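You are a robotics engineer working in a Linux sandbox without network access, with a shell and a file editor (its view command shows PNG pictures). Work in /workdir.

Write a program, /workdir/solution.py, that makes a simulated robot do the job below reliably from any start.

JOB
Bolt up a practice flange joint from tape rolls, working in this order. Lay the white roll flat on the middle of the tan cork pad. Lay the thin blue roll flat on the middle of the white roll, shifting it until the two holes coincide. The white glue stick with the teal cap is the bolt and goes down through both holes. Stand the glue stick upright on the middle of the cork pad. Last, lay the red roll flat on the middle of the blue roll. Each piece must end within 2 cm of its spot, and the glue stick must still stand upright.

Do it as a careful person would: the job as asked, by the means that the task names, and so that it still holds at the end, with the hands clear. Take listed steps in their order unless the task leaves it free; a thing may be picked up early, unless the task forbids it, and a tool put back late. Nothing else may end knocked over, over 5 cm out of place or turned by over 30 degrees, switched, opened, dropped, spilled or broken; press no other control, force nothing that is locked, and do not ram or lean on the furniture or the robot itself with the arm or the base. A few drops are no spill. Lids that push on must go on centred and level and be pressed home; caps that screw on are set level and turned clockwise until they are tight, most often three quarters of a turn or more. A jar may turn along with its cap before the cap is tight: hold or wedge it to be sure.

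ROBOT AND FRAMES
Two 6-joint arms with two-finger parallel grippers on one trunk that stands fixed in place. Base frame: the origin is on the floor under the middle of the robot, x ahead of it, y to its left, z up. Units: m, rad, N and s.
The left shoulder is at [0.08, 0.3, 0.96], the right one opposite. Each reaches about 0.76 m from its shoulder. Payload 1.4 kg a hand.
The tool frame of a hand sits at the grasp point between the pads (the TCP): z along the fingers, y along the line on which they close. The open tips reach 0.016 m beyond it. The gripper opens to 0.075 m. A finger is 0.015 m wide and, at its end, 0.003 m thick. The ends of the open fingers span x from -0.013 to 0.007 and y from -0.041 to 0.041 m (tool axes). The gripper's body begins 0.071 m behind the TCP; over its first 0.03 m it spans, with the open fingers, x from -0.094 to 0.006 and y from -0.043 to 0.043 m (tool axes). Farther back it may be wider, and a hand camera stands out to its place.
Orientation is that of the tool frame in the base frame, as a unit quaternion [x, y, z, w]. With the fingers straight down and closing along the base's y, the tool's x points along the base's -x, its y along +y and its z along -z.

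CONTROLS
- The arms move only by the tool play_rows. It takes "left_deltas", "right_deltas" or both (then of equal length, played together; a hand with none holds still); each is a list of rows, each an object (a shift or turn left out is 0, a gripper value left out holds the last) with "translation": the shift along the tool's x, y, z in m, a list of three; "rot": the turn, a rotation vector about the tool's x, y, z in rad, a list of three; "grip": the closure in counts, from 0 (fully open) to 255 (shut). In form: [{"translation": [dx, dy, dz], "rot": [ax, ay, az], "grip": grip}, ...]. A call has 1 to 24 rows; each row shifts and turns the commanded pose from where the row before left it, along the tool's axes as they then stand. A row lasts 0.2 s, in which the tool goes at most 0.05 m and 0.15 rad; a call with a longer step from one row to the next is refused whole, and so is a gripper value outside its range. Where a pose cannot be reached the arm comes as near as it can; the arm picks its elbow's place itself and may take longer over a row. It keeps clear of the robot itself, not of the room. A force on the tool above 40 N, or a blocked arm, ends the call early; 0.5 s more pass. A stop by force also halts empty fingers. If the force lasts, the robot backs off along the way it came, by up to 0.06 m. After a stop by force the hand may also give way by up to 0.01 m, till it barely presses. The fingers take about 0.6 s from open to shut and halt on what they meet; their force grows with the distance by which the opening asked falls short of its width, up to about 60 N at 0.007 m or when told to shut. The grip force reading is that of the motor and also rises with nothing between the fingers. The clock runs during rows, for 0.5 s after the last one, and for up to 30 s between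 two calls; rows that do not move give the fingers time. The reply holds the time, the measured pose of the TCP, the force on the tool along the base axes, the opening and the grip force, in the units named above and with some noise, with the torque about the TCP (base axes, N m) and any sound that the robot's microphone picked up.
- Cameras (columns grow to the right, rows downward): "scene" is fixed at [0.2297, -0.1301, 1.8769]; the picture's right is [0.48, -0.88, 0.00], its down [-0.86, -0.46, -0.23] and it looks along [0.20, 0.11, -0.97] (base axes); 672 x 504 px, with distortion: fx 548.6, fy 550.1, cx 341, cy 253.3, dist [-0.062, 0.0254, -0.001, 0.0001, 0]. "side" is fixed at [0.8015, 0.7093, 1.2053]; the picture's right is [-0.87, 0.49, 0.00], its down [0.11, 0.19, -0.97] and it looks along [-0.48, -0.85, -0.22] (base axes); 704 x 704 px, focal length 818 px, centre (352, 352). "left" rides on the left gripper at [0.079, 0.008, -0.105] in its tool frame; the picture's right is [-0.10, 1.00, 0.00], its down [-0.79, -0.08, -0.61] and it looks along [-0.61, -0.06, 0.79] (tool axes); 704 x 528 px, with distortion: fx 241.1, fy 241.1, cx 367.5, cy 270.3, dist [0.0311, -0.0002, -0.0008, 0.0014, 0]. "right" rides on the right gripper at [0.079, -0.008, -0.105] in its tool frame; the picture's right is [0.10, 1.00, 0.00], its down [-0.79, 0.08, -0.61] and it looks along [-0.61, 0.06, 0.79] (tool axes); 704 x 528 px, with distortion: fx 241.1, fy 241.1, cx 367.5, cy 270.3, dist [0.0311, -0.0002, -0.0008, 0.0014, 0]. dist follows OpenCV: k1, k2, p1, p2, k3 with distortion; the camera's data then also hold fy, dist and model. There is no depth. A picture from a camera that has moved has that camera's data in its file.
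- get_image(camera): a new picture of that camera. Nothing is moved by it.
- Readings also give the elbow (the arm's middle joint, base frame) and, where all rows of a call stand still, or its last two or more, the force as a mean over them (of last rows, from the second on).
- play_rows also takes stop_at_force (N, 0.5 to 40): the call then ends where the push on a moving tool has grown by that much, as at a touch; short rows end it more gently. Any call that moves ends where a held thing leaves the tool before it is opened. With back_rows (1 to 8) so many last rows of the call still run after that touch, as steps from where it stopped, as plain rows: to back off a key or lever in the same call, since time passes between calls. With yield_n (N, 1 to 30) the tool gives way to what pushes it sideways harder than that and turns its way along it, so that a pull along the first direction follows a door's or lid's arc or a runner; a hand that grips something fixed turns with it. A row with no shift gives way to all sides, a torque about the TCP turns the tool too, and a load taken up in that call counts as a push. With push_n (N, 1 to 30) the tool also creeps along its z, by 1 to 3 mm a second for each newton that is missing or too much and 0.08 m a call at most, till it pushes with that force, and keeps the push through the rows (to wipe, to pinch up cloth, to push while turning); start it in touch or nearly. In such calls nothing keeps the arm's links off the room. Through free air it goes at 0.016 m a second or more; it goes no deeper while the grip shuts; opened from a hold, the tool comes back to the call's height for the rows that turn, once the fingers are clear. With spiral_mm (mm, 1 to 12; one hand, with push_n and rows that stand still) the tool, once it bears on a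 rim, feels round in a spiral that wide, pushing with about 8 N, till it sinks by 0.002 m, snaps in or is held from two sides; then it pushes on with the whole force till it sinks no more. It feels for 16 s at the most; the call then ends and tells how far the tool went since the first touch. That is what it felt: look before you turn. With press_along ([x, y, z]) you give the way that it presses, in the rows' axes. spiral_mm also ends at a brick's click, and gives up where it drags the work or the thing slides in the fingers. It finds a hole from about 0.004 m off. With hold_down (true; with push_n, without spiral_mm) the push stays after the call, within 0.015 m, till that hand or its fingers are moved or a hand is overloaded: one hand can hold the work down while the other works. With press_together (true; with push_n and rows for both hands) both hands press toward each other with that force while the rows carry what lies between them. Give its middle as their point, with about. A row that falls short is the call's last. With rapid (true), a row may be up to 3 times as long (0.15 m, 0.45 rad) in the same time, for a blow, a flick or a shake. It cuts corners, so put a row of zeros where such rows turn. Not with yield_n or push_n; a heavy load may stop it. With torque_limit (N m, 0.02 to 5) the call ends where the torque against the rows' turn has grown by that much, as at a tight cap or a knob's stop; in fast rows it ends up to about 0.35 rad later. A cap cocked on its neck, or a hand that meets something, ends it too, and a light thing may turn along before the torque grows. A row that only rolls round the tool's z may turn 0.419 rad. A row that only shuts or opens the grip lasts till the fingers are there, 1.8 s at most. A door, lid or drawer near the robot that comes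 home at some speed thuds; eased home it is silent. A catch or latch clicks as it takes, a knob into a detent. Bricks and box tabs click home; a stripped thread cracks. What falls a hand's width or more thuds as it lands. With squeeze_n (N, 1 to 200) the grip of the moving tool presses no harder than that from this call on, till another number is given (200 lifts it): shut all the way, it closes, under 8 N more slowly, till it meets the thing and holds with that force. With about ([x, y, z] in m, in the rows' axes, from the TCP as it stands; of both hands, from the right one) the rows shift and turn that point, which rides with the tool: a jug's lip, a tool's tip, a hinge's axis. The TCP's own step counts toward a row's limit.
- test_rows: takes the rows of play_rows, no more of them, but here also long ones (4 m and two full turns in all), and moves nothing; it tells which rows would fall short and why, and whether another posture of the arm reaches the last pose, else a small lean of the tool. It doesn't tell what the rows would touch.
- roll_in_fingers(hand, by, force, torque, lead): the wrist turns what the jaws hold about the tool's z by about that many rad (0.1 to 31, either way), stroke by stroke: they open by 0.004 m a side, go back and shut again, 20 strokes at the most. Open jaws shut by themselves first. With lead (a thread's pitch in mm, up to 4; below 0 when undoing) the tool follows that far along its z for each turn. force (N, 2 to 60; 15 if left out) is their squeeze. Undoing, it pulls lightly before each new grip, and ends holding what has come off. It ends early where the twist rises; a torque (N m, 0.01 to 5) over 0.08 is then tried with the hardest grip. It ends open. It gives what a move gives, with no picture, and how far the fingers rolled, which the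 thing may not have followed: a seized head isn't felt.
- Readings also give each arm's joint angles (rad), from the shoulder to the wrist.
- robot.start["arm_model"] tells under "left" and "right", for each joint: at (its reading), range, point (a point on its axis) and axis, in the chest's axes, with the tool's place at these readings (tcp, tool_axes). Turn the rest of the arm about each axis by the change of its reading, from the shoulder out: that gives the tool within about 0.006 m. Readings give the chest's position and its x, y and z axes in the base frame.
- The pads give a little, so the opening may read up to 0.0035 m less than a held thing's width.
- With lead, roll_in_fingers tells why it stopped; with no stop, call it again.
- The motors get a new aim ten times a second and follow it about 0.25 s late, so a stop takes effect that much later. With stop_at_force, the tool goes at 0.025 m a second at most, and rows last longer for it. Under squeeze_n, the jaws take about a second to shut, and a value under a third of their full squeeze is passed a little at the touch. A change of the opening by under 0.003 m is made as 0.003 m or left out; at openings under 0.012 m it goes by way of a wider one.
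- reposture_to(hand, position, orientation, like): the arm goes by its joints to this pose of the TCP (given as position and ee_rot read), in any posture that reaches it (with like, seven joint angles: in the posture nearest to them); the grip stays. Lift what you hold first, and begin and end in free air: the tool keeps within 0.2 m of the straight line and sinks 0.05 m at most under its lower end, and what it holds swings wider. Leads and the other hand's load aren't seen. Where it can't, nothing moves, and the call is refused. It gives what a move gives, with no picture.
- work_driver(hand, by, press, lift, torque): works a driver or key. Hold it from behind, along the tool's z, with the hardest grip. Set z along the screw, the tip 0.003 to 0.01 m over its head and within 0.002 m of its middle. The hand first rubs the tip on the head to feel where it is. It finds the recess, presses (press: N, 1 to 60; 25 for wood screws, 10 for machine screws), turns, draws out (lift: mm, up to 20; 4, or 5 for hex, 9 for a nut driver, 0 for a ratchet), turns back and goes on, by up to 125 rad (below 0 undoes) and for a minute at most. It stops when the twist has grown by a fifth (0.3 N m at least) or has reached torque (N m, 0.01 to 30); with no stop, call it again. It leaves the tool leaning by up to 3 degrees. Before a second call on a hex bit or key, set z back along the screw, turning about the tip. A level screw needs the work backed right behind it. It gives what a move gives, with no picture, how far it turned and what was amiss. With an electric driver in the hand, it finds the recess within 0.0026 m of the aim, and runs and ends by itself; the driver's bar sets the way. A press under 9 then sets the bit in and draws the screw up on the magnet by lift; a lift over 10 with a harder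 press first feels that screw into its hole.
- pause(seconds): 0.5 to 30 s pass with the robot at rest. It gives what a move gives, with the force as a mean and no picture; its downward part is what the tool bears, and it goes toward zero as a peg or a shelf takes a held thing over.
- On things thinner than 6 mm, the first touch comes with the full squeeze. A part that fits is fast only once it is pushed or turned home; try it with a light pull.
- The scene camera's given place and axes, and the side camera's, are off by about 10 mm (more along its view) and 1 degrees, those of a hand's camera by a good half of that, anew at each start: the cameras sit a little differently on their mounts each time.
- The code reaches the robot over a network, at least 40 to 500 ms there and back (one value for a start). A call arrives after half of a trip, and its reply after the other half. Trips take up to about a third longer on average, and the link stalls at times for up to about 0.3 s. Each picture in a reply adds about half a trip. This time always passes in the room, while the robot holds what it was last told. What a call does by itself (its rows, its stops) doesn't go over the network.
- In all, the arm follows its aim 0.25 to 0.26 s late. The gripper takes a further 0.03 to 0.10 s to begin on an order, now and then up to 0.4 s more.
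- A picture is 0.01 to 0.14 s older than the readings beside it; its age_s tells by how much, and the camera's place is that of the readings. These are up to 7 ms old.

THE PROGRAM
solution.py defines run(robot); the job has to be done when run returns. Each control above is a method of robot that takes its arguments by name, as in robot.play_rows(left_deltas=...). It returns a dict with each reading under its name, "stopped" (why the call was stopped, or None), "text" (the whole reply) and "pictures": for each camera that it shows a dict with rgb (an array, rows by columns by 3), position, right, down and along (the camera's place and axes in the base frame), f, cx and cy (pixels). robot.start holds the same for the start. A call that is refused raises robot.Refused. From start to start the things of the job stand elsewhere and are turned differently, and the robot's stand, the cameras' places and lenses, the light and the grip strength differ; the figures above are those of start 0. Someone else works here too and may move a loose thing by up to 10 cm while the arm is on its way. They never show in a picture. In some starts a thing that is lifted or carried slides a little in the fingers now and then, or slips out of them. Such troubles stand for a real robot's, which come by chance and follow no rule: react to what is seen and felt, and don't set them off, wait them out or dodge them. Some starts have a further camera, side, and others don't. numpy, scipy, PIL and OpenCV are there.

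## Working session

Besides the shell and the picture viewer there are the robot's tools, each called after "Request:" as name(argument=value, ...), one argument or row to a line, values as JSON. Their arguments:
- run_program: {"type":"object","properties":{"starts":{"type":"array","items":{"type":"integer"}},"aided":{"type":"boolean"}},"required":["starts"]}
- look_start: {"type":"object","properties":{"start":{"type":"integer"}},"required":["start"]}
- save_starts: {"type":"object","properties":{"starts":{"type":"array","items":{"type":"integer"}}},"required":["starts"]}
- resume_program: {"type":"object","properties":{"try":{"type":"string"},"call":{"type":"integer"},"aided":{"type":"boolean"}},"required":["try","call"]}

Start 0 reads:
clock: 0.0
left_position: [0.3068, 0.3025, 0.8849]
left_ee_rot: [0.0, 1.0, 0.004, 0.003]
left_wrist_force: [-0.8, -0.3, -0.7]
left_torque: [0.03, -0.03, 0.0]
left_width: 0.0751
left_gripper_force: 0.0
left_joint angles: [-0.005, 0.138, 0.0, 2.063, 0.935, 1.578, -0.005]
left_elbow: [0.1161, 0.3, 1.2209]
right_position: [0.2931, -0.3785, 0.8844]
right_ee_rot: [-0.003, 1.0, -0.005, 0.002]
right_wrist_force: [0.1, -0.3, -0.9]
right_torque: [-0.04, -0.01, 0.01]
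right_width: 0.0751
right_gripper_force: 0.0
right_joint angles: [-0.271, 0.127, 0.0, 2.079, 0.93, 1.58, -0.278]
right_elbow: [0.112, -0.3141, 1.222]
chest position: [-0.0001, -0.0001, 0.96]
chest axes: [[1.0, 0.0, 0.0], [0.0, 1.0, 0.0], [0.0, 0.0, 1.0]]
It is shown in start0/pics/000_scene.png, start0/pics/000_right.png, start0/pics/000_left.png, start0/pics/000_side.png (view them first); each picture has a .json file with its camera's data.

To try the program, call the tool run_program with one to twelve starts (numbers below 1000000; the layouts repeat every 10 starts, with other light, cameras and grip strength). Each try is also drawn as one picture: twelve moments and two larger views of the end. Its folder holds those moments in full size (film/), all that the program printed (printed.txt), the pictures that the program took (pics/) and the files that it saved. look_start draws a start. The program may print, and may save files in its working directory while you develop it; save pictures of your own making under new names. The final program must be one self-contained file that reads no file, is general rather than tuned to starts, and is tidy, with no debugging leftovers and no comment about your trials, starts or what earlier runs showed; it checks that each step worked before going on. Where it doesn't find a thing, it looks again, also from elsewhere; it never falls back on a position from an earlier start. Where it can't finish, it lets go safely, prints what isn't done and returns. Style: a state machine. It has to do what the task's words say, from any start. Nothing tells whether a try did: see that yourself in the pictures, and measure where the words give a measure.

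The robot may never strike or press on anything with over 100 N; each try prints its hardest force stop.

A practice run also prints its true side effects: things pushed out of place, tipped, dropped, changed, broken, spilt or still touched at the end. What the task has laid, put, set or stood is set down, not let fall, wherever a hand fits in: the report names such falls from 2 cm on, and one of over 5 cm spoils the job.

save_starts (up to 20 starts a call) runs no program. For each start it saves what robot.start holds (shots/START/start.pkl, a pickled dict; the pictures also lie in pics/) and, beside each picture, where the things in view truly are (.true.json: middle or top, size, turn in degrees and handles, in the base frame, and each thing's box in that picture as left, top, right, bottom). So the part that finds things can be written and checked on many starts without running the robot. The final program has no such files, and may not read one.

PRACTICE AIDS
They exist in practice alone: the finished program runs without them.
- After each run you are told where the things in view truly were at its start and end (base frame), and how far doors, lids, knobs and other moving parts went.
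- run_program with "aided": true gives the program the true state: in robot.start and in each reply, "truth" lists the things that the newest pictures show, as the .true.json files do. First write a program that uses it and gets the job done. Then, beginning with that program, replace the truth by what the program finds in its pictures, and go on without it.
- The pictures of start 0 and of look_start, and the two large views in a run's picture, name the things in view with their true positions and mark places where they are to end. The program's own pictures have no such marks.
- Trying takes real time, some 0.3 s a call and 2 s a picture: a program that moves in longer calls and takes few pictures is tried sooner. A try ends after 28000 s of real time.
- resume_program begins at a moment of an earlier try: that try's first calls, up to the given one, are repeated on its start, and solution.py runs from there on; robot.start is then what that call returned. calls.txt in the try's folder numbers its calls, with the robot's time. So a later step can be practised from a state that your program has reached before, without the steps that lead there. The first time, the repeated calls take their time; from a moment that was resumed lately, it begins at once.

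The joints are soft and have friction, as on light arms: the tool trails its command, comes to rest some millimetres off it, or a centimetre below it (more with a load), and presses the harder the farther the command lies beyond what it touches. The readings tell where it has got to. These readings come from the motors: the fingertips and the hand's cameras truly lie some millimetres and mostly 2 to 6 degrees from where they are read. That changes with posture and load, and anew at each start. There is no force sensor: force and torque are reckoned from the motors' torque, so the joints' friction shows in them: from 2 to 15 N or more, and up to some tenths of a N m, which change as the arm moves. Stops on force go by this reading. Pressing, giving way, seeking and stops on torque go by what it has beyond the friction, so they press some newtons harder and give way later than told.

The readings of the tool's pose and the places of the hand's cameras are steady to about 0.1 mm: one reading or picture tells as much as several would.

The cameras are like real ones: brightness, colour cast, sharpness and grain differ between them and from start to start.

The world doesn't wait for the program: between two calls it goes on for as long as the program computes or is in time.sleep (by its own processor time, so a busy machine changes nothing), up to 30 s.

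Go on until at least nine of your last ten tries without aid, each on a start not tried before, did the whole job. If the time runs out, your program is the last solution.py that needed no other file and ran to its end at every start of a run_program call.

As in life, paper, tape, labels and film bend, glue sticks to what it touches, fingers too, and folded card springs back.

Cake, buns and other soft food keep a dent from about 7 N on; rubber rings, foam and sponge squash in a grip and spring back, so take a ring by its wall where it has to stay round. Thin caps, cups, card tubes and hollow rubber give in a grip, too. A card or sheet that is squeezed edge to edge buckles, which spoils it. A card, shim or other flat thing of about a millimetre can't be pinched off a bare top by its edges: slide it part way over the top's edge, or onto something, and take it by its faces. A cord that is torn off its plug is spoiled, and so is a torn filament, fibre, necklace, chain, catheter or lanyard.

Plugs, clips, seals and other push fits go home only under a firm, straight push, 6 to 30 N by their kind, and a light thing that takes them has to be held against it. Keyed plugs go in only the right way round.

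```bash
cd /workdir; ls -laR . | head -60; for f in start0/pics/*.json; do echo $f; cat $f; echo; done; nproc; free -g; python3 -c "import numpy, scipy, cv2, PIL, sys; print(sys.version, numpy.__version__, scipy.__version__, cv2.__version__, PIL.__version__)"
```

```text
.:
total 16
drwxr-xr-x  4 agent agent 4096 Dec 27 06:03 .
drwxr-xr-x 22 root  root  4096 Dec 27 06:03 ..
drwxr-xr-x  2 agent agent 4096 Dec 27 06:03 pics
drwxr-xr-x  3 agent agent 4096 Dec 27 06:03 start0

./pics:
total 8
drwxr-xr-x 2 agent agent 4096 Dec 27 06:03 .
drwxr-xr-x 4 agent agent 4096 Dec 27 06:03 ..

./start0:
total 12
drwxr-xr-x 3 agent agent 4096 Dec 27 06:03 .
drwxr-xr-x 4 agent agent 4096 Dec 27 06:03 ..
drwxr-xr-x 2 agent agent 4096 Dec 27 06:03 pics

./start0/pics:
total 2228
drwxr-xr-x 2 agent agent   4096 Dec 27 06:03 .
drwxr-xr-x 3 agent agent   4096 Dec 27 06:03 ..
-rw-r--r-- 1 agent agent    274 Jan  1  1970 000_left.json
-rw-r--r-- 1 agent agent 455301 Jan  1  1970 000_left.png
-rw-r--r-- 1 agent agent    277 Jan  1  1970 000_right.json
-rw-r--r-- 1 agent agent 494885 Jan  1  1970 000_right.png
-rw-r--r-- 1 agent agent    275 Jan  1  1970 000_scene.json
-rw-r--r-- 1 agent agent 538286 Jan  1  1970 000_scene.png
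-rw-r--r-- 1 agent agent    194 Jan  1  1970 000_side.json
-rw-r--r-- 1 agent agent 758847 Jan  1  1970 000_side.png
start0/pics/000_left.json
{"position": [0.227, 0.31, 0.9896], "right": [0.0992, 0.9951, 0.0074], "down": [0.7846, -0.0827, 0.6145], "along": [0.6121, -0.0551, -0.7889], "f": 241.1, "cx": 367.5, "cy": 270.3, "fy": 241.1, "dist": [0.0311, -0.0002, -0.0008, 0.0014, 0], "model": "radial", "age_s": 0.04}
start0/pics/000_right.json
{"position": [0.2129, -0.3852, 0.9884], "right": [-0.1029, 0.9946, -0.0097], "down": [0.786, 0.0872, 0.612], "along": [0.6095, 0.0554, -0.7908], "f": 241.1, "cx": 367.5, "cy": 270.3, "fy": 241.1, "dist": [0.0311, -0.0002, -0.0008, 0.0014, 0], "model": "radial", "age_s": 0.023}
start0/pics/000_scene.json
{"position": [0.2297, -0.1301, 1.8769], "right": [0.4754, -0.8798, 0.0], "down": [-0.8556, -0.4623, -0.2328], "along": [0.2049, 0.1107, -0.9725], "f": 548.6, "cx": 341.0, "cy": 253.3, "fy": 550.1, "dist": [-0.062, 0.0254, -0.001, 0.0001, 0], "model": "radial", "age_s": 0.04}
start0/pics/000_side.json
{"position": [0.8015, 0.7093, 1.2053], "right": [-0.87, 0.493, 0.0], "down": [0.1103, 0.1947, -0.9746], "along": [-0.4805, -0.848, -0.2238], "f": 818.2, "cx": 352.0, "cy": 352.0, "age_s": 0.053}
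2
               total        used        free      shared  buff/cache   available
Mem:               3           0           3           0           0           3
Swap:              0           0           0
3.13.15 (main, Aug  5 2026, 12:25:43) [GCC 15.3.0] 2.3.5 1.16.1 4.12.0 12.3.0
```

View /workdir/start0/pics/000_scene.png

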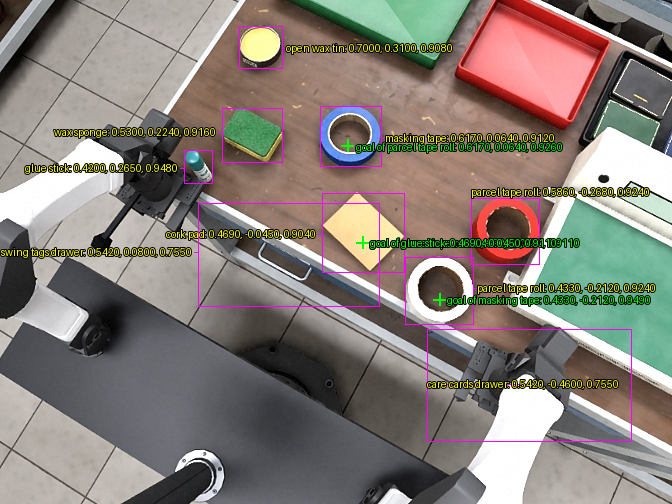

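View /workdir/start0/pics/000_right.png

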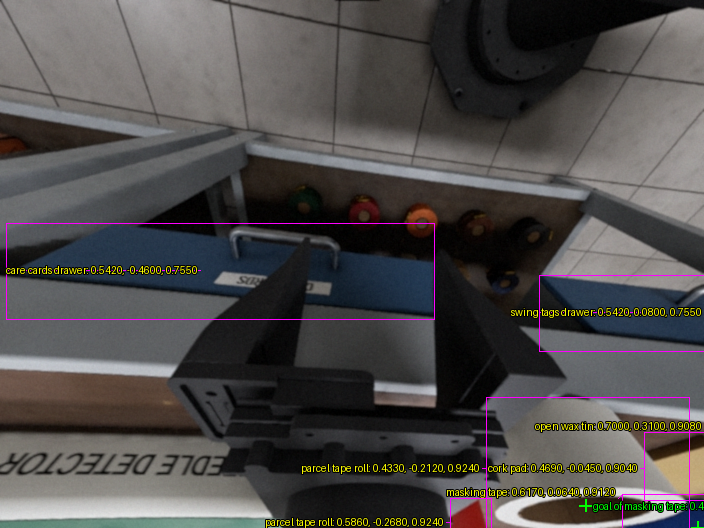

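View /workdir/start0/pics/000_left.png

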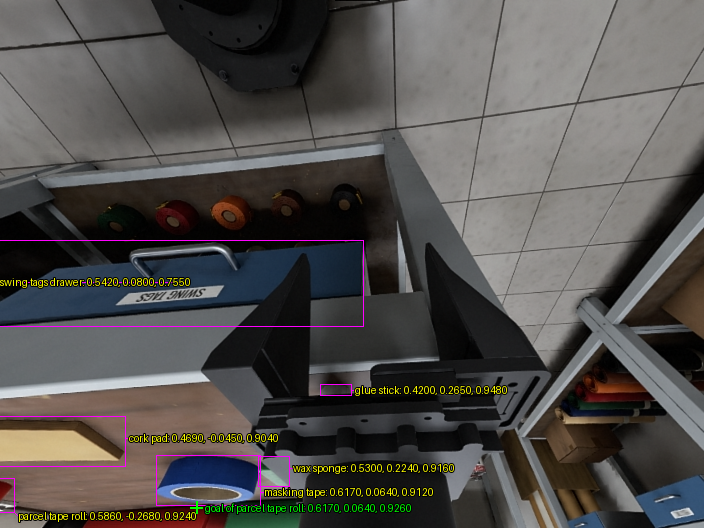

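View /workdir/start0/pics/000_side.png

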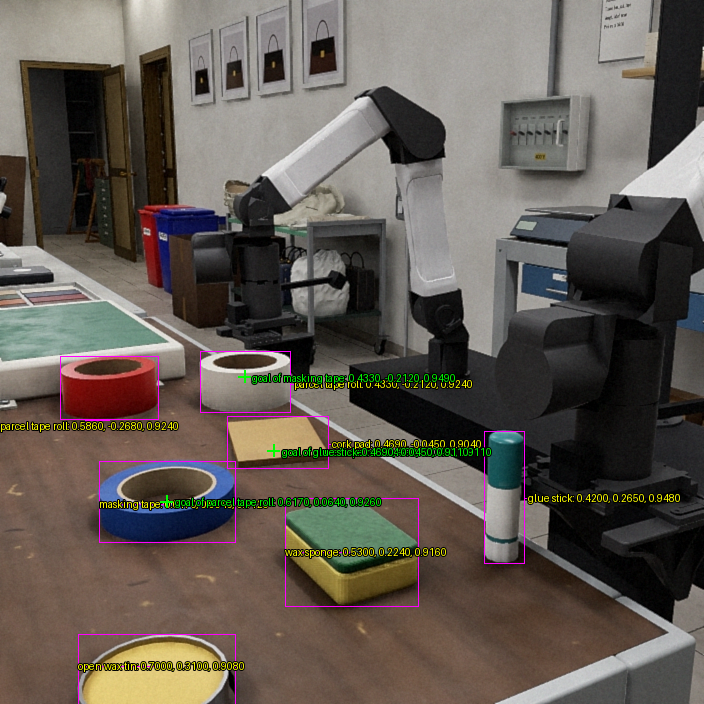

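Request:
save_starts(
  starts=[0,1,2,3,4,5,6,7,8,9,10,11,12,13,14,15,16,17,18,19],
)

```text
shots/0: start.pkl, pics/000_scene.true.json, pics/000_right.true.json, pics/000_left.true.json, pics/000_side.true.json
shots/1: start.pkl, pics/000_scene.true.json, pics/000_right.true.json, pics/000_left.true.json, pics/000_side.true.json
shots/2: start.pkl, pics/000_scene.true.json, pics/000_right.true.json, pics/000_left.true.json, pics/000_side.true.json
shots/3: start.pkl, pics/000_scene.true.json, pics/000_right.true.json, pics/000_left.true.json, pics/000_side.true.json
shots/4: start.pkl, pics/000_scene.true.json, pics/000_right.true.json, pics/000_left.true.json, pics/000_side.true.json
shots/5: start.pkl, pics/000_scene.true.json, pics/000_right.true.json, pics/000_left.true.json, pics/000_side.true.json
shots/6: start.pkl, pics/000_scene.true.json, pics/000_right.true.json, pics/000_left.true.json, pics/000_side.true.json
shots/7: start.pkl, pics/000_scene.true.json, pics/000_right.true.json, pics/000_left.true.json, pics/000_side.true.json
shots/8: start.pkl, pics/000_scene.true.json, pics/000_right.true.json, pics/000_left.true.json, pics/000_side.true.json
shots/9: start.pkl, pics/000_scene.true.json, pics/000_right.true.json, pics/000_left.true.json, pics/000_side.true.json
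shots/10: start.pkl, pics/000_scene.true.json, pics/000_right.true.json, pics/000_left.true.json, pics/000_side.true.json
shots/11: start.pkl, pics/000_scene.true.json, pics/000_right.true.json, pics/000_left.true.json, pics/000_side.true.json
shots/12: start.pkl, pics/000_scene.true.json, pics/000_right.true.json, pics/000_left.true.json, pics/000_side.true.json
shots/13: start.pkl, pics/000_scene.true.json, pics/000_right.true.json, pics/000_left.true.json, pics/000_side.true.json
shots/14: start.pkl, pics/000_scene.true.json, pics/000_right.true.json, pics/000_left.true.json, pics/000_side.true.json
shots/15: start.pkl, pics/000_scene.true.json, pics/000_right.true.json, pics/000_left.true.json, pics/000_side.true.json
shots/16: start.pkl, pics/000_scene.true.json, pics/000_right.true.json, pics/000_left.true.json, pics/000_side.true.json
shots/17: start.pkl, pics/000_scene.true.json, pics/000_right.true.json, pics/000_left.true.json, pics/000_side.true.json
shots/18: start.pkl, pics/000_scene.true.json, pics/000_right.true.json, pics/000_left.true.json, pics/000_side.true.json
shots/19: start.pkl, pics/000_scene.true.json, pics/000_right.true.json, pics/000_left.true.json, pics/000_side.true.json
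```

```bash
cd /workdir; ls shots/0 shots/0/pics; cat shots/0/pics/000_scene.true.json; echo; python3 -c "
import pickle, numpy as np
d=pickle.load(open('shots/0/start.pkl','rb'))
def show(d,ind=0):
    for k,v in d.items():
        if isinstance(v,dict):
            print(' '*ind,k); show(v,ind+2)
        elif isinstance(v,np.ndarray) and v.size>20: print(' '*ind,k,v.shape,v.dtype)
        else: print(' '*ind,repr(k),type(v).__name__,v)
show(d)
"
```

```text
shots/0:
pics
start.pkl

shots/0/pics:
000_left.json
000_left.png
000_left.true.json
000_right.json
000_right.png
000_right.true.json
000_scene.json
000_scene.png
000_scene.true.json
000_side.json
000_side.png
000_side.true.json
{"time_s": 0.0, "things": [{"name": "parcel tape roll", "centre": [0.433, -0.212, 0.924], "size": [0.11, 0.11, 0.048], "yaw": 81.0, "tilt": 0, "foot_top_z": [0.9, 0.948], "box": [405, 257, 473, 324]}, {"name": "cork pad", "centre": [0.469, -0.045, 0.904], "size": [0.12, 0.09, 0.008], "yaw": -106.0, "tilt": 0, "foot_top_z": [0.9, 0.908], "box": [322, 193, 404, 272]}, {"name": "masking tape", "centre": [0.617, 0.064, 0.912], "size": [0.112, 0.112, 0.025], "yaw": -79.0, "tilt": 0, "foot_top_z": [0.9, 0.925], "box": [320, 106, 381, 166]}, {"name": "glue stick", "centre": [0.42, 0.265, 0.948], "size": [0.025, 0.024, 0.097], "yaw": -14.0, "tilt": 0, "foot_top_z": [0.9, 0.997], "box": [184, 150, 212, 183]}, {"name": "parcel tape roll", "centre": [0.586, -0.268, 0.924], "size": [0.11, 0.11, 0.048], "yaw": -98.0, "tilt": 0, "foot_top_z": [0.9, 0.948], "box": [471, 198, 539, 264]}, {"name": "wax sponge", "centre": [0.53, 0.224, 0.916], "corners": [[0.5, 0.179, 0.929], [0.56, 0.179, 0.903], [0.56, 0.269, 0.903], [0.5, 0.269, 0.903]], "top_z": 0.932, "box": [222, 108, 282, 162]}, {"name": "care cards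 drawer", "centre": [0.542, -0.46, 0.755], "handles": [[0.352, -0.46, 0.761]], "moves": "slides", "axis": [-1.0, 0.0, 0.0], "now": 0.0, "shut_open": [0.0, 0.32], "box": [427, 329, 631, 441]}, {"name": "swing tags drawer", "centre": [0.542, 0.08, 0.755], "handles": [[0.352, 0.08, 0.761]], "moves": "slides", "axis": [-1.0, 0.0, 0.0], "now": 0.0, "shut_open": [0.0, 0.32], "box": [198, 203, 379, 306]}, {"name": "open wax tin", "centre": [0.7, 0.31, 0.908], "size": [0.077, 0.077, 0.017], "yaw": -180.0, "tilt": 0, "foot_top_z": [0.9, 0.917], "box": [239, 26, 282, 68]}]}
 'stopped' NoneType None
 'text' str clock: 0.0
left_position: [0.3068, 0.3025, 0.8849]
left_ee_rot: [0.0, 1.0, 0.004, 0.003]
left_wrist_force: [-0.8, -0.3, -0.7]
left_torque: [0.03, -0.03, 0.0]
left_width: 0.0751
left_gripper_force: 0.0
left_joint angles: [-0.005, 0.138, 0.0, 2.063, 0.935, 1.578, -0.005]
left_elbow: [0.1161, 0.3, 1.2209]
right_position: [0.2931, -0.3785, 0.8844]
right_ee_rot: [-0.003, 1.0, -0.005, 0.002]
right_wrist_force: [0.1, -0.3, -0.9]
right_torque: [-0.04, -0.01, 0.01]
right_width: 0.0751
right_gripper_force: 0.0
right_joint angles: [-0.271, 0.127, 0.0, 2.079, 0.93, 1.58, -0.278]
right_elbow: [0.112, -0.3141, 1.222]
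chest position: [-0.0001, -0.0001, 0.96]
chest axes: [[1.0, 0.0, 0.0], [0.0, 1.0, 0.0], [0.0, 0.0, 1.0]]
 'clock' float 0.0
 'left_position' list [0.3068, 0.3025, 0.8849]
 'left_ee_rot' list [0.0, 1.0, 0.004, 0.003]
 'left_wrist_force' list [-0.8, -0.3, -0.7]
 'left_torque' list [0.03, -0.03, 0.0]
 'left_width' float 0.0751
 'left_gripper_force' float 0.0
 'left_joint angles' list [-0.005, 0.138, 0.0, 2.063, 0.935, 1.578, -0.005]
 'left_elbow' list [0.1161, 0.3, 1.2209]
 'right_position' list [0.2931, -0.3785, 0.8844]
 'right_ee_rot' list [-0.003, 1.0, -0.005, 0.002]
 'right_wrist_force' list [0.1, -0.3, -0.9]
 'right_torque' list [-0.04, -0.01, 0.01]
 'right_width' float 0.0751
 'right_gripper_force' float 0.0
 'right_joint angles' list [-0.271, 0.127, 0.0, 2.079, 0.93, 1.58, -0.278]
 'right_elbow' list [0.112, -0.3141, 1.222]
 'chest position' list [-0.0001, -0.0001, 0.96]
 'chest axes' list [[1.0, 0.0, 0.0], [0.0, 1.0, 0.0], [0.0, 0.0, 1.0]]
 pictures
   scene
     'position' ndarray [ 0.2297 -0.1301  1.8769]
     'right' ndarray [ 0.4754 -0.8798  0.    ]
     'down' ndarray [-0.8556 -0.4623 -0.2328]
     'along' ndarray [ 0.2049  0.1107 -0.9725]
     'f' float 548.6
     'cx' float 341.0
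     'cy' float 253.3
     'fy' float 550.1
     'dist' ndarray [-0.062   0.0254 -0.001   0.0001  0.    ]
     'model' str radial
     'age_s' float 0.04
     rgb (504, 672, 3) uint8
   right
     'position' ndarray [ 0.2129 -0.3852  0.9884]
     'right' ndarray [-0.1029  0.9946 -0.0097]
     'down' ndarray [0.786  0.0872 0.612 ]
     'along' ndarray [ 0.6095  0.0554 -0.7908]
     'f' float 241.1
     'cx' float 367.5
     'cy' float 270.3
     'fy' float 241.1
     'dist' ndarray [ 0.0311 -0.0002 -0.0008  0.0014  0.    ]
     'model' str radial
     'age_s' float 0.023
     rgb (528, 704, 3) uint8
   left
     'position' ndarray [0.227  0.31   0.9896]
     'right' ndarray [0.0992 0.9951 0.0074]
     'down' ndarray [ 0.7846 -0.0827  0.6145]
     'along' ndarray [ 0.6121 -0.0551 -0.7889]
     'f' float 241.1
     'cx' float 367.5
     'cy' float 270.3
     'fy' float 241.1
     'dist' ndarray [ 0.0311 -0.0002 -0.0008  0.0014  0.    ]
     'model' str radial
     'age_s' float 0.04
     rgb (528, 704, 3) uint8
   side
     'position' ndarray [0.8015 0.7093 1.2053]
     'right' ndarray [-0.87   0.493  0.   ]
     'down' ndarray [ 0.1103  0.1947 -0.9746]
     'along' ndarray [-0.4805 -0.848  -0.2238]
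     'f' float 818.2
     'cx' float 352.0
     'cy' float 352.0
     'age_s' float 0.053
     rgb (704, 704, 3) uint8
 arm_model
   left
     'at' list [-0.00471, 0.13788, 0.0, 2.0635, 0.9348, 1.57708, -0.00524]
     'range' list [[-2.58309, 3.01942], [-1.53589, 2.05949], [0.0, 0.0], [0.03491, 3.05433], [-1.53589, 1.53589], [0.03491, 3.10669], [-2.05949, 2.05949]]
     'point' list [[0.06, 0.3, -0.0409], [0.08, 0.3001, 0.0], [0.08, 0.3001, 0.0], [0.1163, 0.3002, 0.2615], [0.3495, 0.3014, 0.1655], [0.3894, 0.3016, 0.0917], [0.3501, 0.3016, 0.0562]]
     'axis' list [[0.0, 0.0, -1.0], [-0.0048, 1.0, 0.0], [0.0, 0.0, 0.0], [-0.0048, 1.0, 0.0], [-0.0048, 1.0, 0.0], [1.0, 0.0048, 0.0054], [-0.0053, -0.0063, 1.0]]
     'slides' list [False, False, False, False, False, False, False]
     'tcp' list [0.3068, 0.3025, -0.0751]
     'tool_axes' list [[-1.0, 0.0005, -0.0053], [0.0005, 1.0, 0.0063], [0.0053, 0.0063, -1.0]]
   right
     'at' list [-0.27035, 0.12811, 0.0, 2.07781, 0.93026, 1.5797, -0.27716]
     'range' list [[-2.58309, 3.01942], [-1.53589, 2.05949], [0.0, 0.0], [0.03491, 3.05433], [-1.53589, 1.53589], [0.03491, 3.10669], [-2.05949, 2.05949]]
     'point' list [[0.06, -0.3, -0.0409], [0.0793, -0.3053, 0.0], [0.0793, -0.3053, 0.0], [0.1118, -0.3143, 0.2618], [0.3362, -0.3765, 0.1648], [0.3746, -0.3872, 0.091], [0.3366, -0.377, 0.0555]]
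     'axis' list [[0.0, 0.0, 1.0], [0.2671, 0.9637, 0.0], [0.0, 0.0, 0.0], [0.2671, 0.9637, 0.0], [0.2671, 0.9637, 0.0], [-0.9637, 0.2671, -0.0053], [0.0027, -0.01, -0.9999]]
     'slides' list [False, False, False, False, False, False, False]
     'tcp' list [0.293, -0.3786, -0.0756]
     'tool_axes' list [[-1.0, -0.0068, -0.0026], [-0.0067, 0.9999, -0.01], [0.0027, -0.01, -0.9999]]
```

```bash
cd /workdir; python3 -c "
import cv2, numpy as np
for g in range(2):
  for h in range(2):
    ims=[cv2.imread(f'shots/{g*10+i}/pics/000_scene.png') for i in range(h*5,h*5+5)]
    print([i.shape for i in ims])
    ims=[cv2.resize(i,(672,504)) for i in ims]
    ims.append(np.zeros_like(ims[0]))
    cv2.imwrite(f'm_{g}_{h}.png',np.vstack([np.hstack(ims[:3]),np.hstack(ims[3:])]))
"
```

```text
[(504, 672, 3), (504, 672, 3), (504, 672, 3), (504, 672, 3), (504, 672, 3)]
[(504, 672, 3), (504, 672, 3), (504, 672, 3), (504, 672, 3), (504, 672, 3)]
[(504, 672, 3), (504, 672, 3), (504, 672, 3), (504, 672, 3), (504, 672, 3)]
[(504, 672, 3), (504, 672, 3), (504, 672, 3), (504, 672, 3), (504, 672, 3)]
```

View /workdir/m_0_0.png

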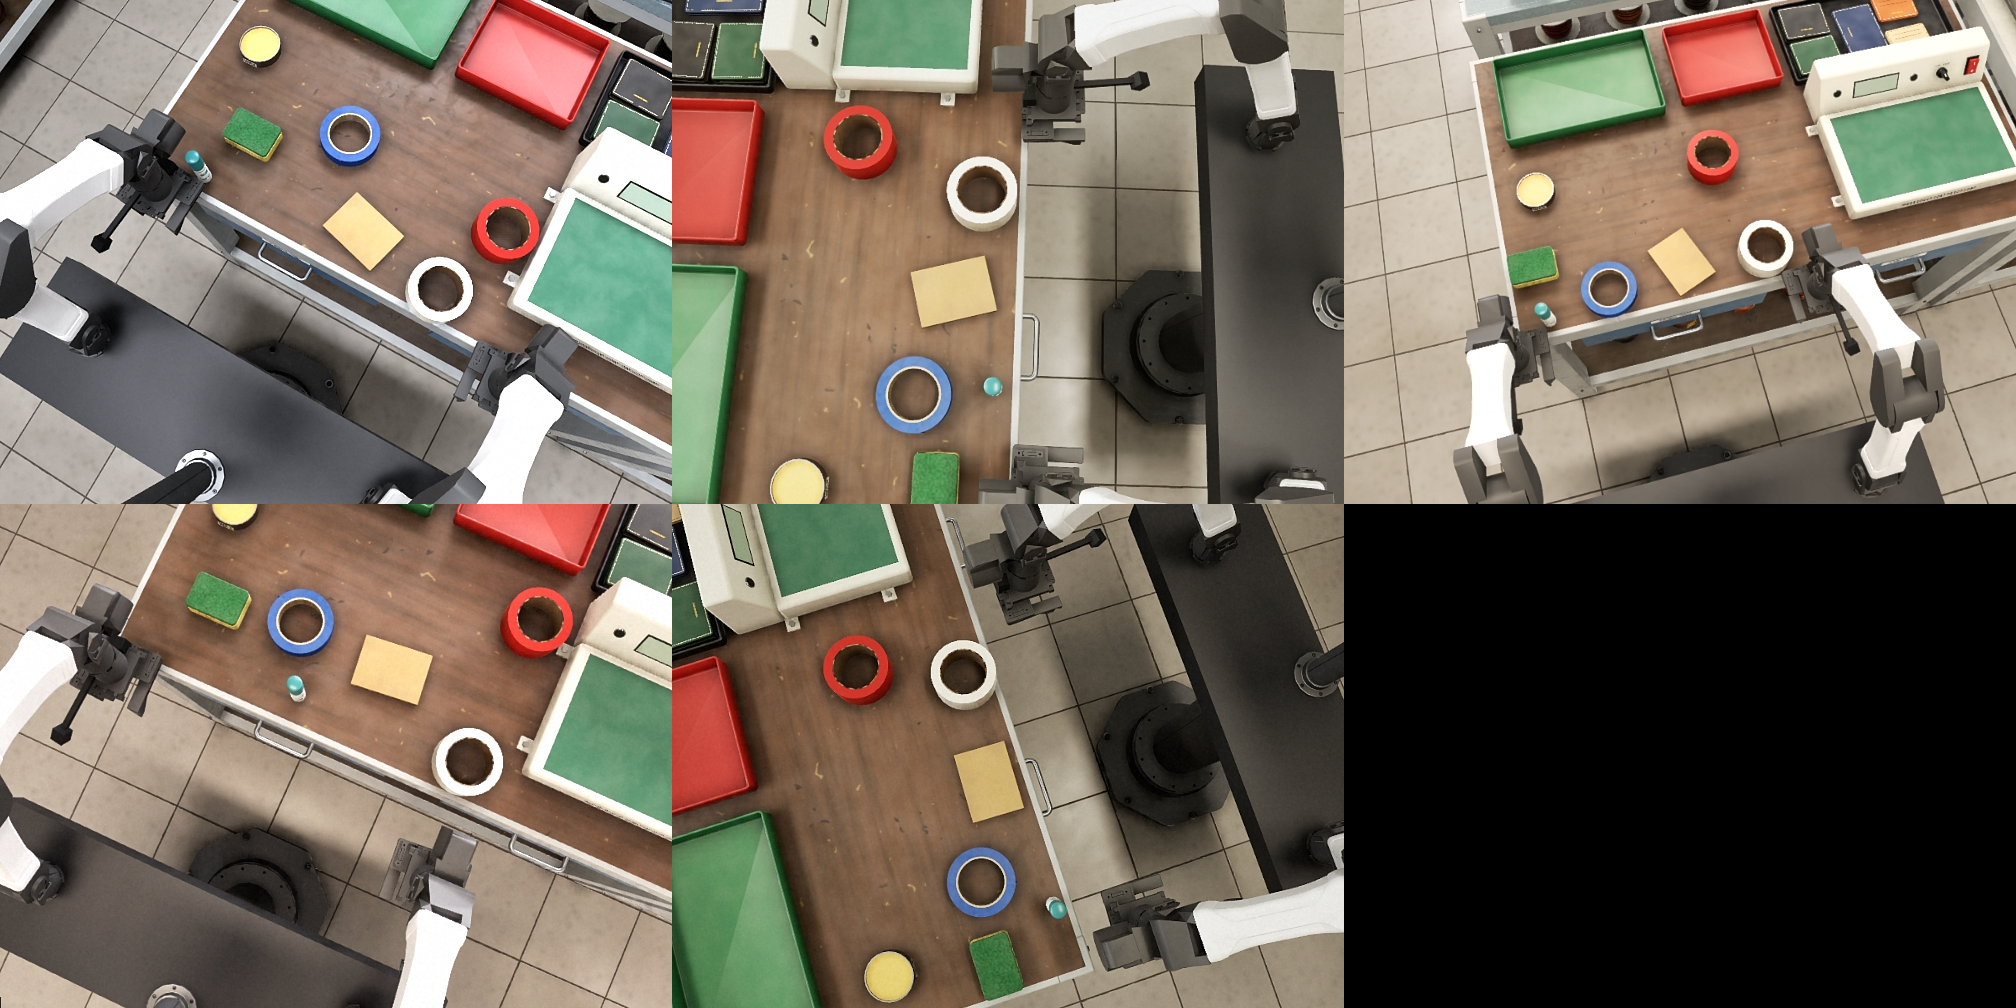

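View /workdir/m_0_1.png

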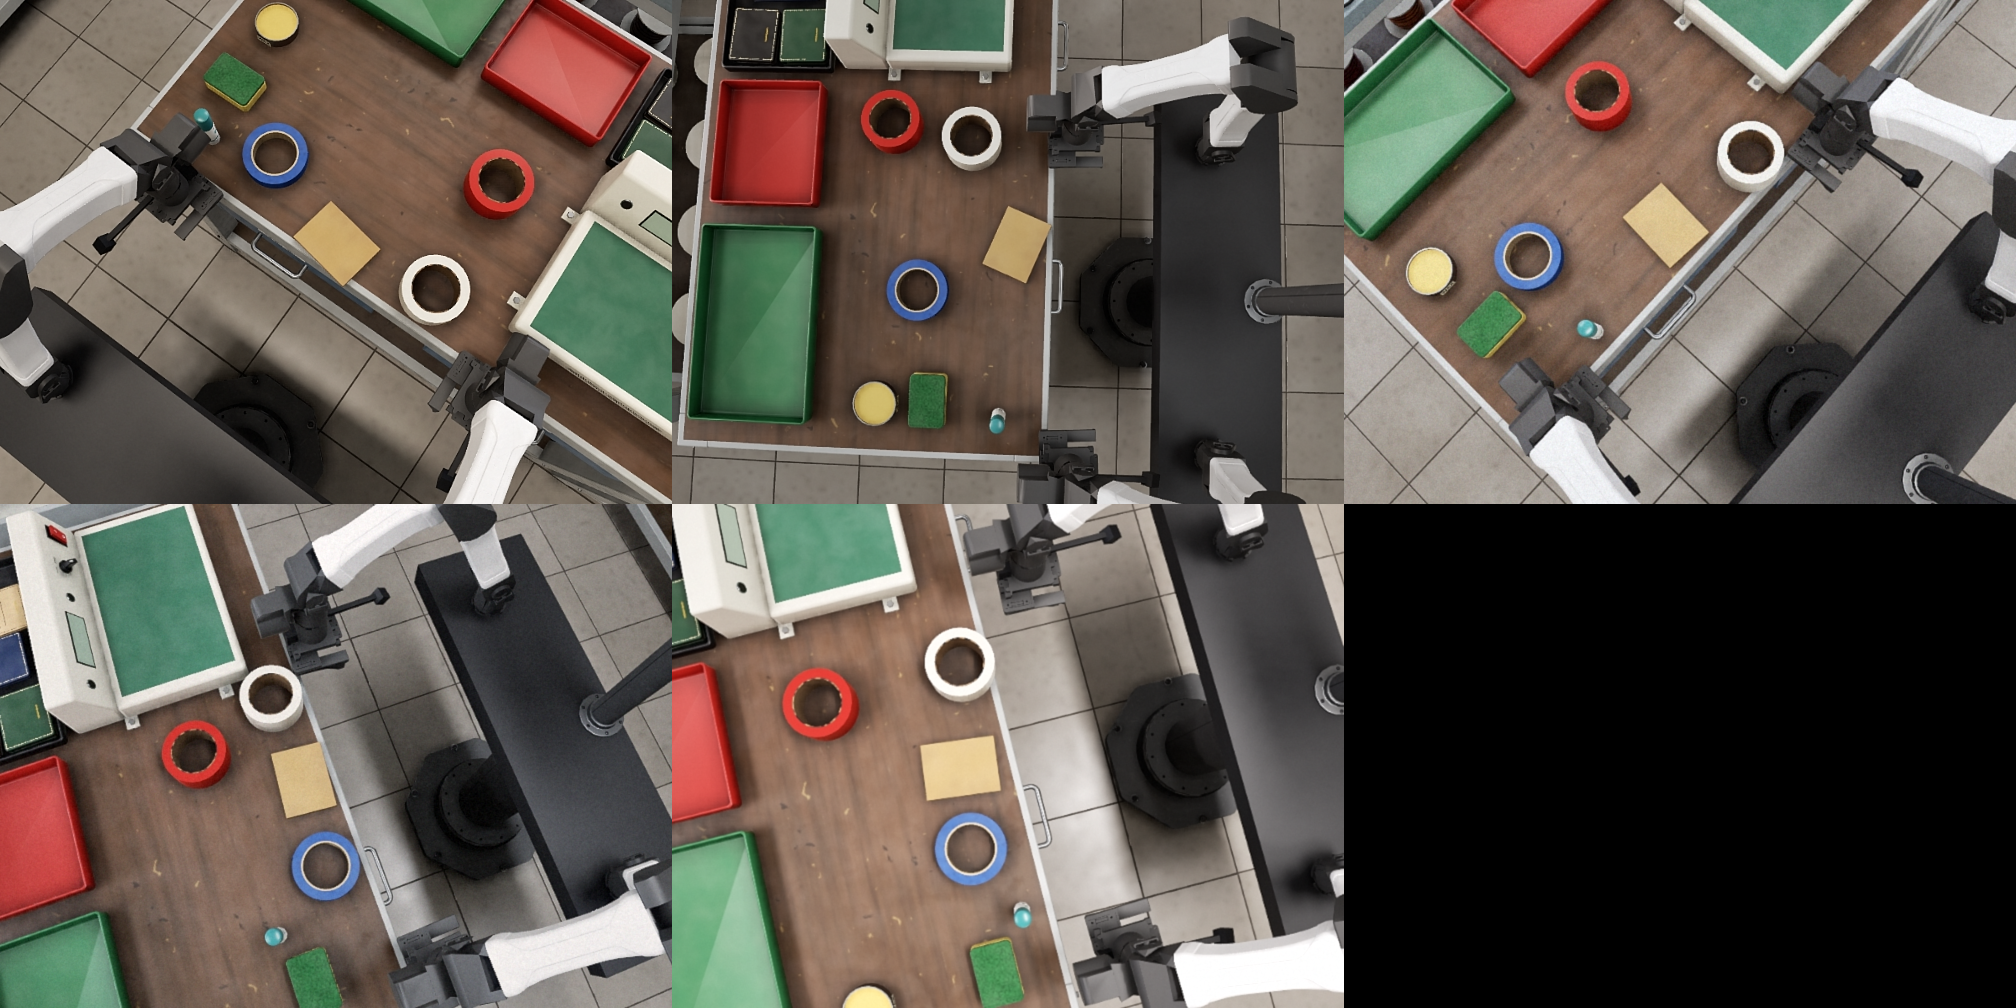

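```bash
cd /workdir; python3 -c "
import json,pickle,numpy as np
for s in range(20):
    d=pickle.load(open(f'shots/{s}/start.pkl','rb'))
    t=json.load(open(f'shots/{s}/pics/000_scene.true.json'))
    print(s,'cam',d['pictures']['scene']['position'],d['pictures']['scene']['along'],d['pictures']['scene']['f'],'L',d['left_position'],'R',d['right_position'],d['chest position'], list(d['pictures']))
    if s<12:
      for o in t['things']:
        if 'drawer' in o['name']: continue
        print('    ',o['name'],o['centre'],o.get('size'),o.get('yaw'),o.get('foot_top_z'))
"
```

```text
0 cam [ 0.2297 -0.1301  1.8769] [ 0.2049  0.1107 -0.9725] 548.6 L [0.3068, 0.3025, 0.8849] R [0.2931, -0.3785, 0.8844] [-0.0001, -0.0001, 0.96] ['scene', 'right', 'left', 'side']
     parcel tape roll [0.433, -0.212, 0.924] [0.11, 0.11, 0.048] 81.0 [0.9, 0.948]
     cork pad [0.469, -0.045, 0.904] [0.12, 0.09, 0.008] -106.0 [0.9, 0.908]
     masking tape [0.617, 0.064, 0.912] [0.112, 0.112, 0.025] -79.0 [0.9, 0.925]
     glue stick [0.42, 0.265, 0.948] [0.025, 0.024, 0.097] -14.0 [0.9, 0.997]
     parcel tape roll [0.586, -0.268, 0.924] [0.11, 0.11, 0.048] -98.0 [0.9, 0.948]
     wax sponge [0.53, 0.224, 0.916] None None None
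     open wax tin [0.7, 0.31, 0.908] [0.077, 0.077, 0.017] -180.0 [0.9, 0.917]
1 cam [0.4889 0.17   1.8655] [ 0.0152 -0.2354 -0.9718] 614.4 L [0.3972, 0.2999, 0.8859] R [0.3977, -0.3001, 0.8842] [0.0001, -0.0001, 0.9601] ['scene', 'right', 'left', 'side']
     parcel tape roll [0.551, -0.145, 0.924] [0.11, 0.11, 0.048] 171.0 [0.9, 0.948]
     cork pad [0.59, 0.01, 0.904] [0.12, 0.09, 0.008] -165.0 [0.9, 0.908]
     masking tape [0.639, 0.17, 0.912] [0.112, 0.112, 0.025] -163.0 [0.9, 0.925]
     glue stick [0.52, 0.155, 0.948] [0.025, 0.024, 0.097] 139.0 [0.9, 0.997]
     parcel tape roll [0.754, -0.226, 0.924] [0.11, 0.11, 0.048] 150.0 [0.9, 0.948]
     wax sponge [0.599, 0.3, 0.916] None None None
     open wax tin [0.8, 0.31, 0.908] [0.077, 0.077, 0.017] -180.0 [0.9, 0.917]
2 cam [0.1552 0.0631 2.1652] [ 0.3085 -0.0819 -0.9477] 635.0 L [0.3972, 0.3004, 0.8861] R [0.395, -0.3028, 0.8856] [0.0, -0.0, 0.9599] ['scene', 'right', 'left', 'side']
     parcel tape roll [0.548, -0.228, 0.924] [0.11, 0.11, 0.048] -84.0 [0.9, 0.948]
     cork pad [0.57, -0.055, 0.904] [0.12, 0.09, 0.008] 21.0 [0.9, 0.908]
     masking tape [0.546, 0.103, 0.912] [0.112, 0.112, 0.025] -25.0 [0.9, 0.925]
     glue stick [0.515, 0.234, 0.948] [0.025, 0.024, 0.097] 90.0 [0.9, 0.997]
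     parcel tape roll [0.779, -0.178, 0.924] [0.11, 0.11, 0.048] 170.0 [0.9, 0.948]
     wax sponge [0.63, 0.246, 0.916] None None None
     open wax tin [0.8, 0.21, 0.908] [0.077, 0.077, 0.017] -180.0 [0.9, 0.917]
3 cam [ 0.4145 -0.1159  1.9093] [ 0.087   0.0389 -0.9954] 595.1 L [0.3994, 0.3028, 0.885] R [0.3028, -0.3005, 0.8844] [0.0001, 0.0, 0.9601] ['scene', 'right', 'left', 'side']
     parcel tape roll [0.547, -0.286, 0.924] [0.11, 0.11, 0.048] -84.0 [0.9, 0.948]
     cork pad [0.644, -0.109, 0.904] [0.12, 0.09, 0.008] -84.0 [0.9, 0.908]
     masking tape [0.653, 0.066, 0.912] [0.112, 0.112, 0.025] 155.0 [0.9, 0.925]
     glue stick [0.54, 0.02, 0.948] [0.025, 0.024, 0.097] 16.0 [0.9, 0.997]
     parcel tape roll [0.815, -0.302, 0.924] [0.11, 0.11, 0.048] -142.0 [0.9, 0.948]
     wax sponge [0.63, 0.211, 0.916] None None None
     open wax tin [0.8, 0.26, 0.908] [0.077, 0.077, 0.017] -180.0 [0.9, 0.917]
4 cam [0.6191 0.1181 1.8936] [-0.0514 -0.1574 -0.9862] 578.6 L [0.396, 0.3005, 0.8855] R [0.3975, -0.3005, 0.8847] [0.0, -0.0, 0.9601] ['scene', 'right', 'left', 'side']
     parcel tape roll [0.586, -0.178, 0.924] [0.11, 0.11, 0.048] 121.0 [0.9, 0.948]
     cork pad [0.601, 0.007, 0.904] [0.12, 0.09, 0.008] 89.0 [0.9, 0.908]
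     masking tape [0.663, 0.162, 0.912] [0.112, 0.112, 0.025] -108.0 [0.9, 0.925]
     glue stick [0.561, 0.235, 0.948] [0.025, 0.024, 0.097] -24.0 [0.9, 0.997]
     parcel tape roll [0.756, -0.242, 0.924] [0.11, 0.11, 0.048] -137.0 [0.9, 0.948]
     wax sponge [0.68, 0.296, 0.916] None None None
5 cam [ 0.343  -0.0913  1.8632] [ 0.1635  0.1122 -0.9802] 584.6 L [0.3936, 0.2998, 0.8902] R [0.3982, -0.2981, 0.8843] [0.0001, -0.0001, 0.96] ['scene', 'right', 'left', 'side']
     parcel tape roll [0.55, -0.145, 0.924] [0.11, 0.11, 0.048] -58.0 [0.9, 0.948]
     cork pad [0.527, 0.033, 0.904] [0.12, 0.09, 0.008] 80.0 [0.9, 0.908]
     masking tape [0.592, 0.209, 0.912] [0.112, 0.112, 0.025] 39.0 [0.9, 0.925]
     glue stick [0.557, 0.323, 0.948] [0.025, 0.024, 0.097] 50.0 [0.9, 0.997]
     parcel tape roll [0.766, -0.136, 0.924] [0.11, 0.11, 0.048] 151.0 [0.9, 0.948]
     wax sponge [0.661, 0.35, 0.916] None None None
     open wax tin [0.8, 0.36, 0.908] [0.077, 0.077, 0.017] -180.0 [0.9, 0.917]
6 cam [0.4402 0.0227 1.9186] [ 0.004  -0.0934 -0.9956] 536.7 L [0.3049, 0.3005, 0.8849] R [0.305, -0.2985, 0.8841] [0.0, -0.0001, 0.96] ['scene', 'right', 'left', 'side']
     parcel tape roll [0.539, -0.287, 0.924] [0.11, 0.11, 0.048] -3.0 [0.9, 0.948]
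     cork pad [0.448, -0.092, 0.904] [0.12, 0.09, 0.008] -112.0 [0.9, 0.908]
     masking tape [0.63, 0.0, 0.912] [0.112, 0.112, 0.025] -143.0 [0.9, 0.925]
     glue stick [0.472, 0.225, 0.948] [0.025, 0.024, 0.097] -177.0 [0.9, 0.997]
     parcel tape roll [0.692, -0.316, 0.924] [0.11, 0.11, 0.048] -79.0 [0.9, 0.948]
     wax sponge [0.602, 0.2, 0.916] None None None
     open wax tin [0.7, 0.21, 0.908] [0.077, 0.077, 0.017] -180.0 [0.9, 0.917]
7 cam [0.3642 0.1207 1.8579] [ 0.1359 -0.1493 -0.9794] 579.4 L [0.3982, 0.3009, 0.8856] R [0.3976, -0.3029, 0.8854] [0.0001, -0.0001, 0.96] ['scene', 'right', 'left', 'side']
     parcel tape roll [0.533, -0.199, 0.924] [0.11, 0.11, 0.048] -6.0 [0.9, 0.948]
     cork pad [0.562, -0.018, 0.904] [0.12, 0.09, 0.008] 175.0 [0.9, 0.908]
     masking tape [0.693, 0.178, 0.912] [0.112, 0.112, 0.025] 84.0 [0.9, 0.925]
     glue stick [0.525, 0.192, 0.948] [0.025, 0.024, 0.097] -176.0 [0.9, 0.997]
     parcel tape roll [0.802, -0.106, 0.924] [0.11, 0.11, 0.048] -127.0 [0.9, 0.948]
     wax sponge [0.658, 0.3, 0.916] None None None
     open wax tin [0.8, 0.31, 0.908] [0.077, 0.077, 0.017] -180.0 [0.9, 0.917]
8 cam [0.5651 0.1775 1.85  ] [-0.0958 -0.2483 -0.9639] 553.3 L [0.3938, 0.3002, 0.8906] R [0.3974, -0.2974, 0.8852] [-0.0003, -0.0, 0.9598] ['scene', 'right', 'left', 'side']
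     parcel tape roll [0.545, -0.218, 0.924] [0.11, 0.11, 0.048] -57.0 [0.9, 0.948]
     cork pad [0.539, -0.062, 0.904] [0.12, 0.09, 0.008] -95.0 [0.9, 0.908]
     masking tape [0.552, 0.094, 0.912] [0.112, 0.112, 0.025] 59.0 [0.9, 0.925]
     glue stick [0.661, 0.173, 0.948] [0.025, 0.024, 0.097] -53.0 [0.9, 0.997]
     parcel tape roll [0.701, -0.162, 0.924] [0.11, 0.11, 0.048] 86.0 [0.9, 0.948]
     wax sponge [0.63, 0.26, 0.916] None None None
     open wax tin [0.8, 0.36, 0.908] [0.077, 0.077, 0.017] -180.0 [0.9, 0.917]
9 cam [0.5567 0.068  1.9057] [-0.0267 -0.1072 -0.9939] 617.8 L [0.3964, 0.3024, 0.8848] R [0.3972, -0.3003, 0.8845] [-0.0001, 0.0001, 0.96] ['scene', 'right', 'left', 'side']
     parcel tape roll [0.58, -0.184, 0.924] [0.11, 0.11, 0.048] 180.0 [0.9, 0.948]
     cork pad [0.621, -0.025, 0.904] [0.12, 0.09, 0.008] 174.0 [0.9, 0.908]
     masking tape [0.634, 0.104, 0.912] [0.112, 0.112, 0.025] -91.0 [0.9, 0.925]
     glue stick [0.58, 0.218, 0.948] [0.025, 0.024, 0.097] -74.0 [0.9, 0.997]
     parcel tape roll [0.813, -0.176, 0.924] [0.11, 0.11, 0.048] -53.0 [0.9, 0.948]
     wax sponge [0.641, 0.3, 0.916] None None None
10 cam [ 0.572  -0.0444  1.8927] [-0.1719  0.037  -0.9844] 628.2 L [0.3067, 0.2979, 0.8851] R [0.2936, -0.3769, 0.8845] [-0.0001, 0.0001, 0.9599] ['scene', 'right', 'left', 'side']
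     parcel tape roll [0.433, -0.212, 0.924] [0.11, 0.11, 0.048] 81.0 [0.9, 0.948]
     cork pad [0.469, -0.045, 0.904] [0.12, 0.09, 0.008] -106.0 [0.9, 0.908]
     masking tape [0.617, 0.064, 0.912] [0.112, 0.112, 0.025] -79.0 [0.9, 0.925]
     glue stick [0.42, 0.265, 0.948] [0.025, 0.024, 0.097] -14.0 [0.9, 0.997]
     parcel tape roll [0.586, -0.268, 0.924] [0.11, 0.11, 0.048] -98.0 [0.9, 0.948]
     wax sponge [0.53, 0.224, 0.916] None None None
     open wax tin [0.7, 0.31, 0.908] [0.077, 0.077, 0.017] -180.0 [0.9, 0.917]
11 cam [ 0.6924 -0.0724  1.8749] [-0.1493  0.0541 -0.9873] 562.6 L [0.3973, 0.3005, 0.886] R [0.3979, -0.3004, 0.885] [-0.0002, -0.0, 0.96] ['scene', 'right', 'left', 'side']
     parcel tape roll [0.551, -0.145, 0.924] [0.11, 0.11, 0.048] 171.0 [0.9, 0.948]
     cork pad [0.59, 0.01, 0.904] [0.12, 0.09, 0.008] -165.0 [0.9, 0.908]
     masking tape [0.639, 0.17, 0.912] [0.112, 0.112, 0.025] -163.0 [0.9, 0.925]
     glue stick [0.52, 0.155, 0.948] [0.025, 0.024, 0.097] 139.0 [0.9, 0.997]
     parcel tape roll [0.754, -0.226, 0.924] [0.11, 0.11, 0.048] 150.0 [0.9, 0.948]
     wax sponge [0.599, 0.3, 0.916] None None None
     open wax tin [0.8, 0.31, 0.908] [0.077, 0.077, 0.017] -180.0 [0.9, 0.917]
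12 cam [ 0.6737 -0.0996  1.8786] [-0.2077  0.0256 -0.9779] 461.1 L [0.3975, 0.3001, 0.8858] R [0.3944, -0.301, 0.8848] [-0.0001, 0.0001, 0.9598] ['scene', 'right', 'left', 'side']
13 cam [0.5782 0.2643 1.8747] [-0.0146 -0.4102 -0.9119] 610.1 L [0.3991, 0.3001, 0.8846] R [0.3048, -0.2985, 0.8842] [-0.0, -0.0001, 0.96] ['scene', 'right', 'left', 'side']
14 cam [0.4824 0.0753 1.8944] [ 0.0483 -0.1369 -0.9894] 620.9 L [0.3966, 0.3031, 0.8861] R [0.397, -0.3026, 0.8844] [-0.0, 0.0001, 0.9598] ['scene', 'right', 'left', 'side']
15 cam [0.641  0.1284 1.8896] [-0.1629 -0.1459 -0.9758] 515.3 L [0.3936, 0.2976, 0.8907] R [0.3981, -0.3001, 0.8847] [0.0, 0.0, 0.9599] ['scene', 'right', 'left', 'side']
16 cam [0.5177 0.1375 1.9008] [-0.0622 -0.2167 -0.9743] 565.9 L [0.305, 0.2983, 0.885] R [0.3056, -0.3001, 0.8839] [0.0, -0.0003, 0.9599] ['scene', 'right', 'left', 'side']
17 cam [ 0.5176 -0.0811  1.8874] [ 0.0455  0.0705 -0.9965] 454.5 L [0.3979, 0.2987, 0.8863] R [0.3977, -0.2995, 0.8856] [-0.0001, -0.0001, 0.9601] ['scene', 'right', 'left', 'side']
18 cam [ 0.4801 -0.043   1.8683] [ 0.0128 -0.0052 -0.9999] 635.0 L [0.3938, 0.2975, 0.8911] R [0.3976, -0.3003, 0.8857] [0.0001, -0.0001, 0.9602] ['scene', 'right', 'left', 'side']
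19 cam [0.5466 0.0032 1.9076] [ 0.0256 -0.0128 -0.9996] 635.0 L [0.3965, 0.3025, 0.885] R [0.3971, -0.3003, 0.8844] [-0.0001, -0.0002, 0.9599] ['scene', 'right', 'left', 'side']
```

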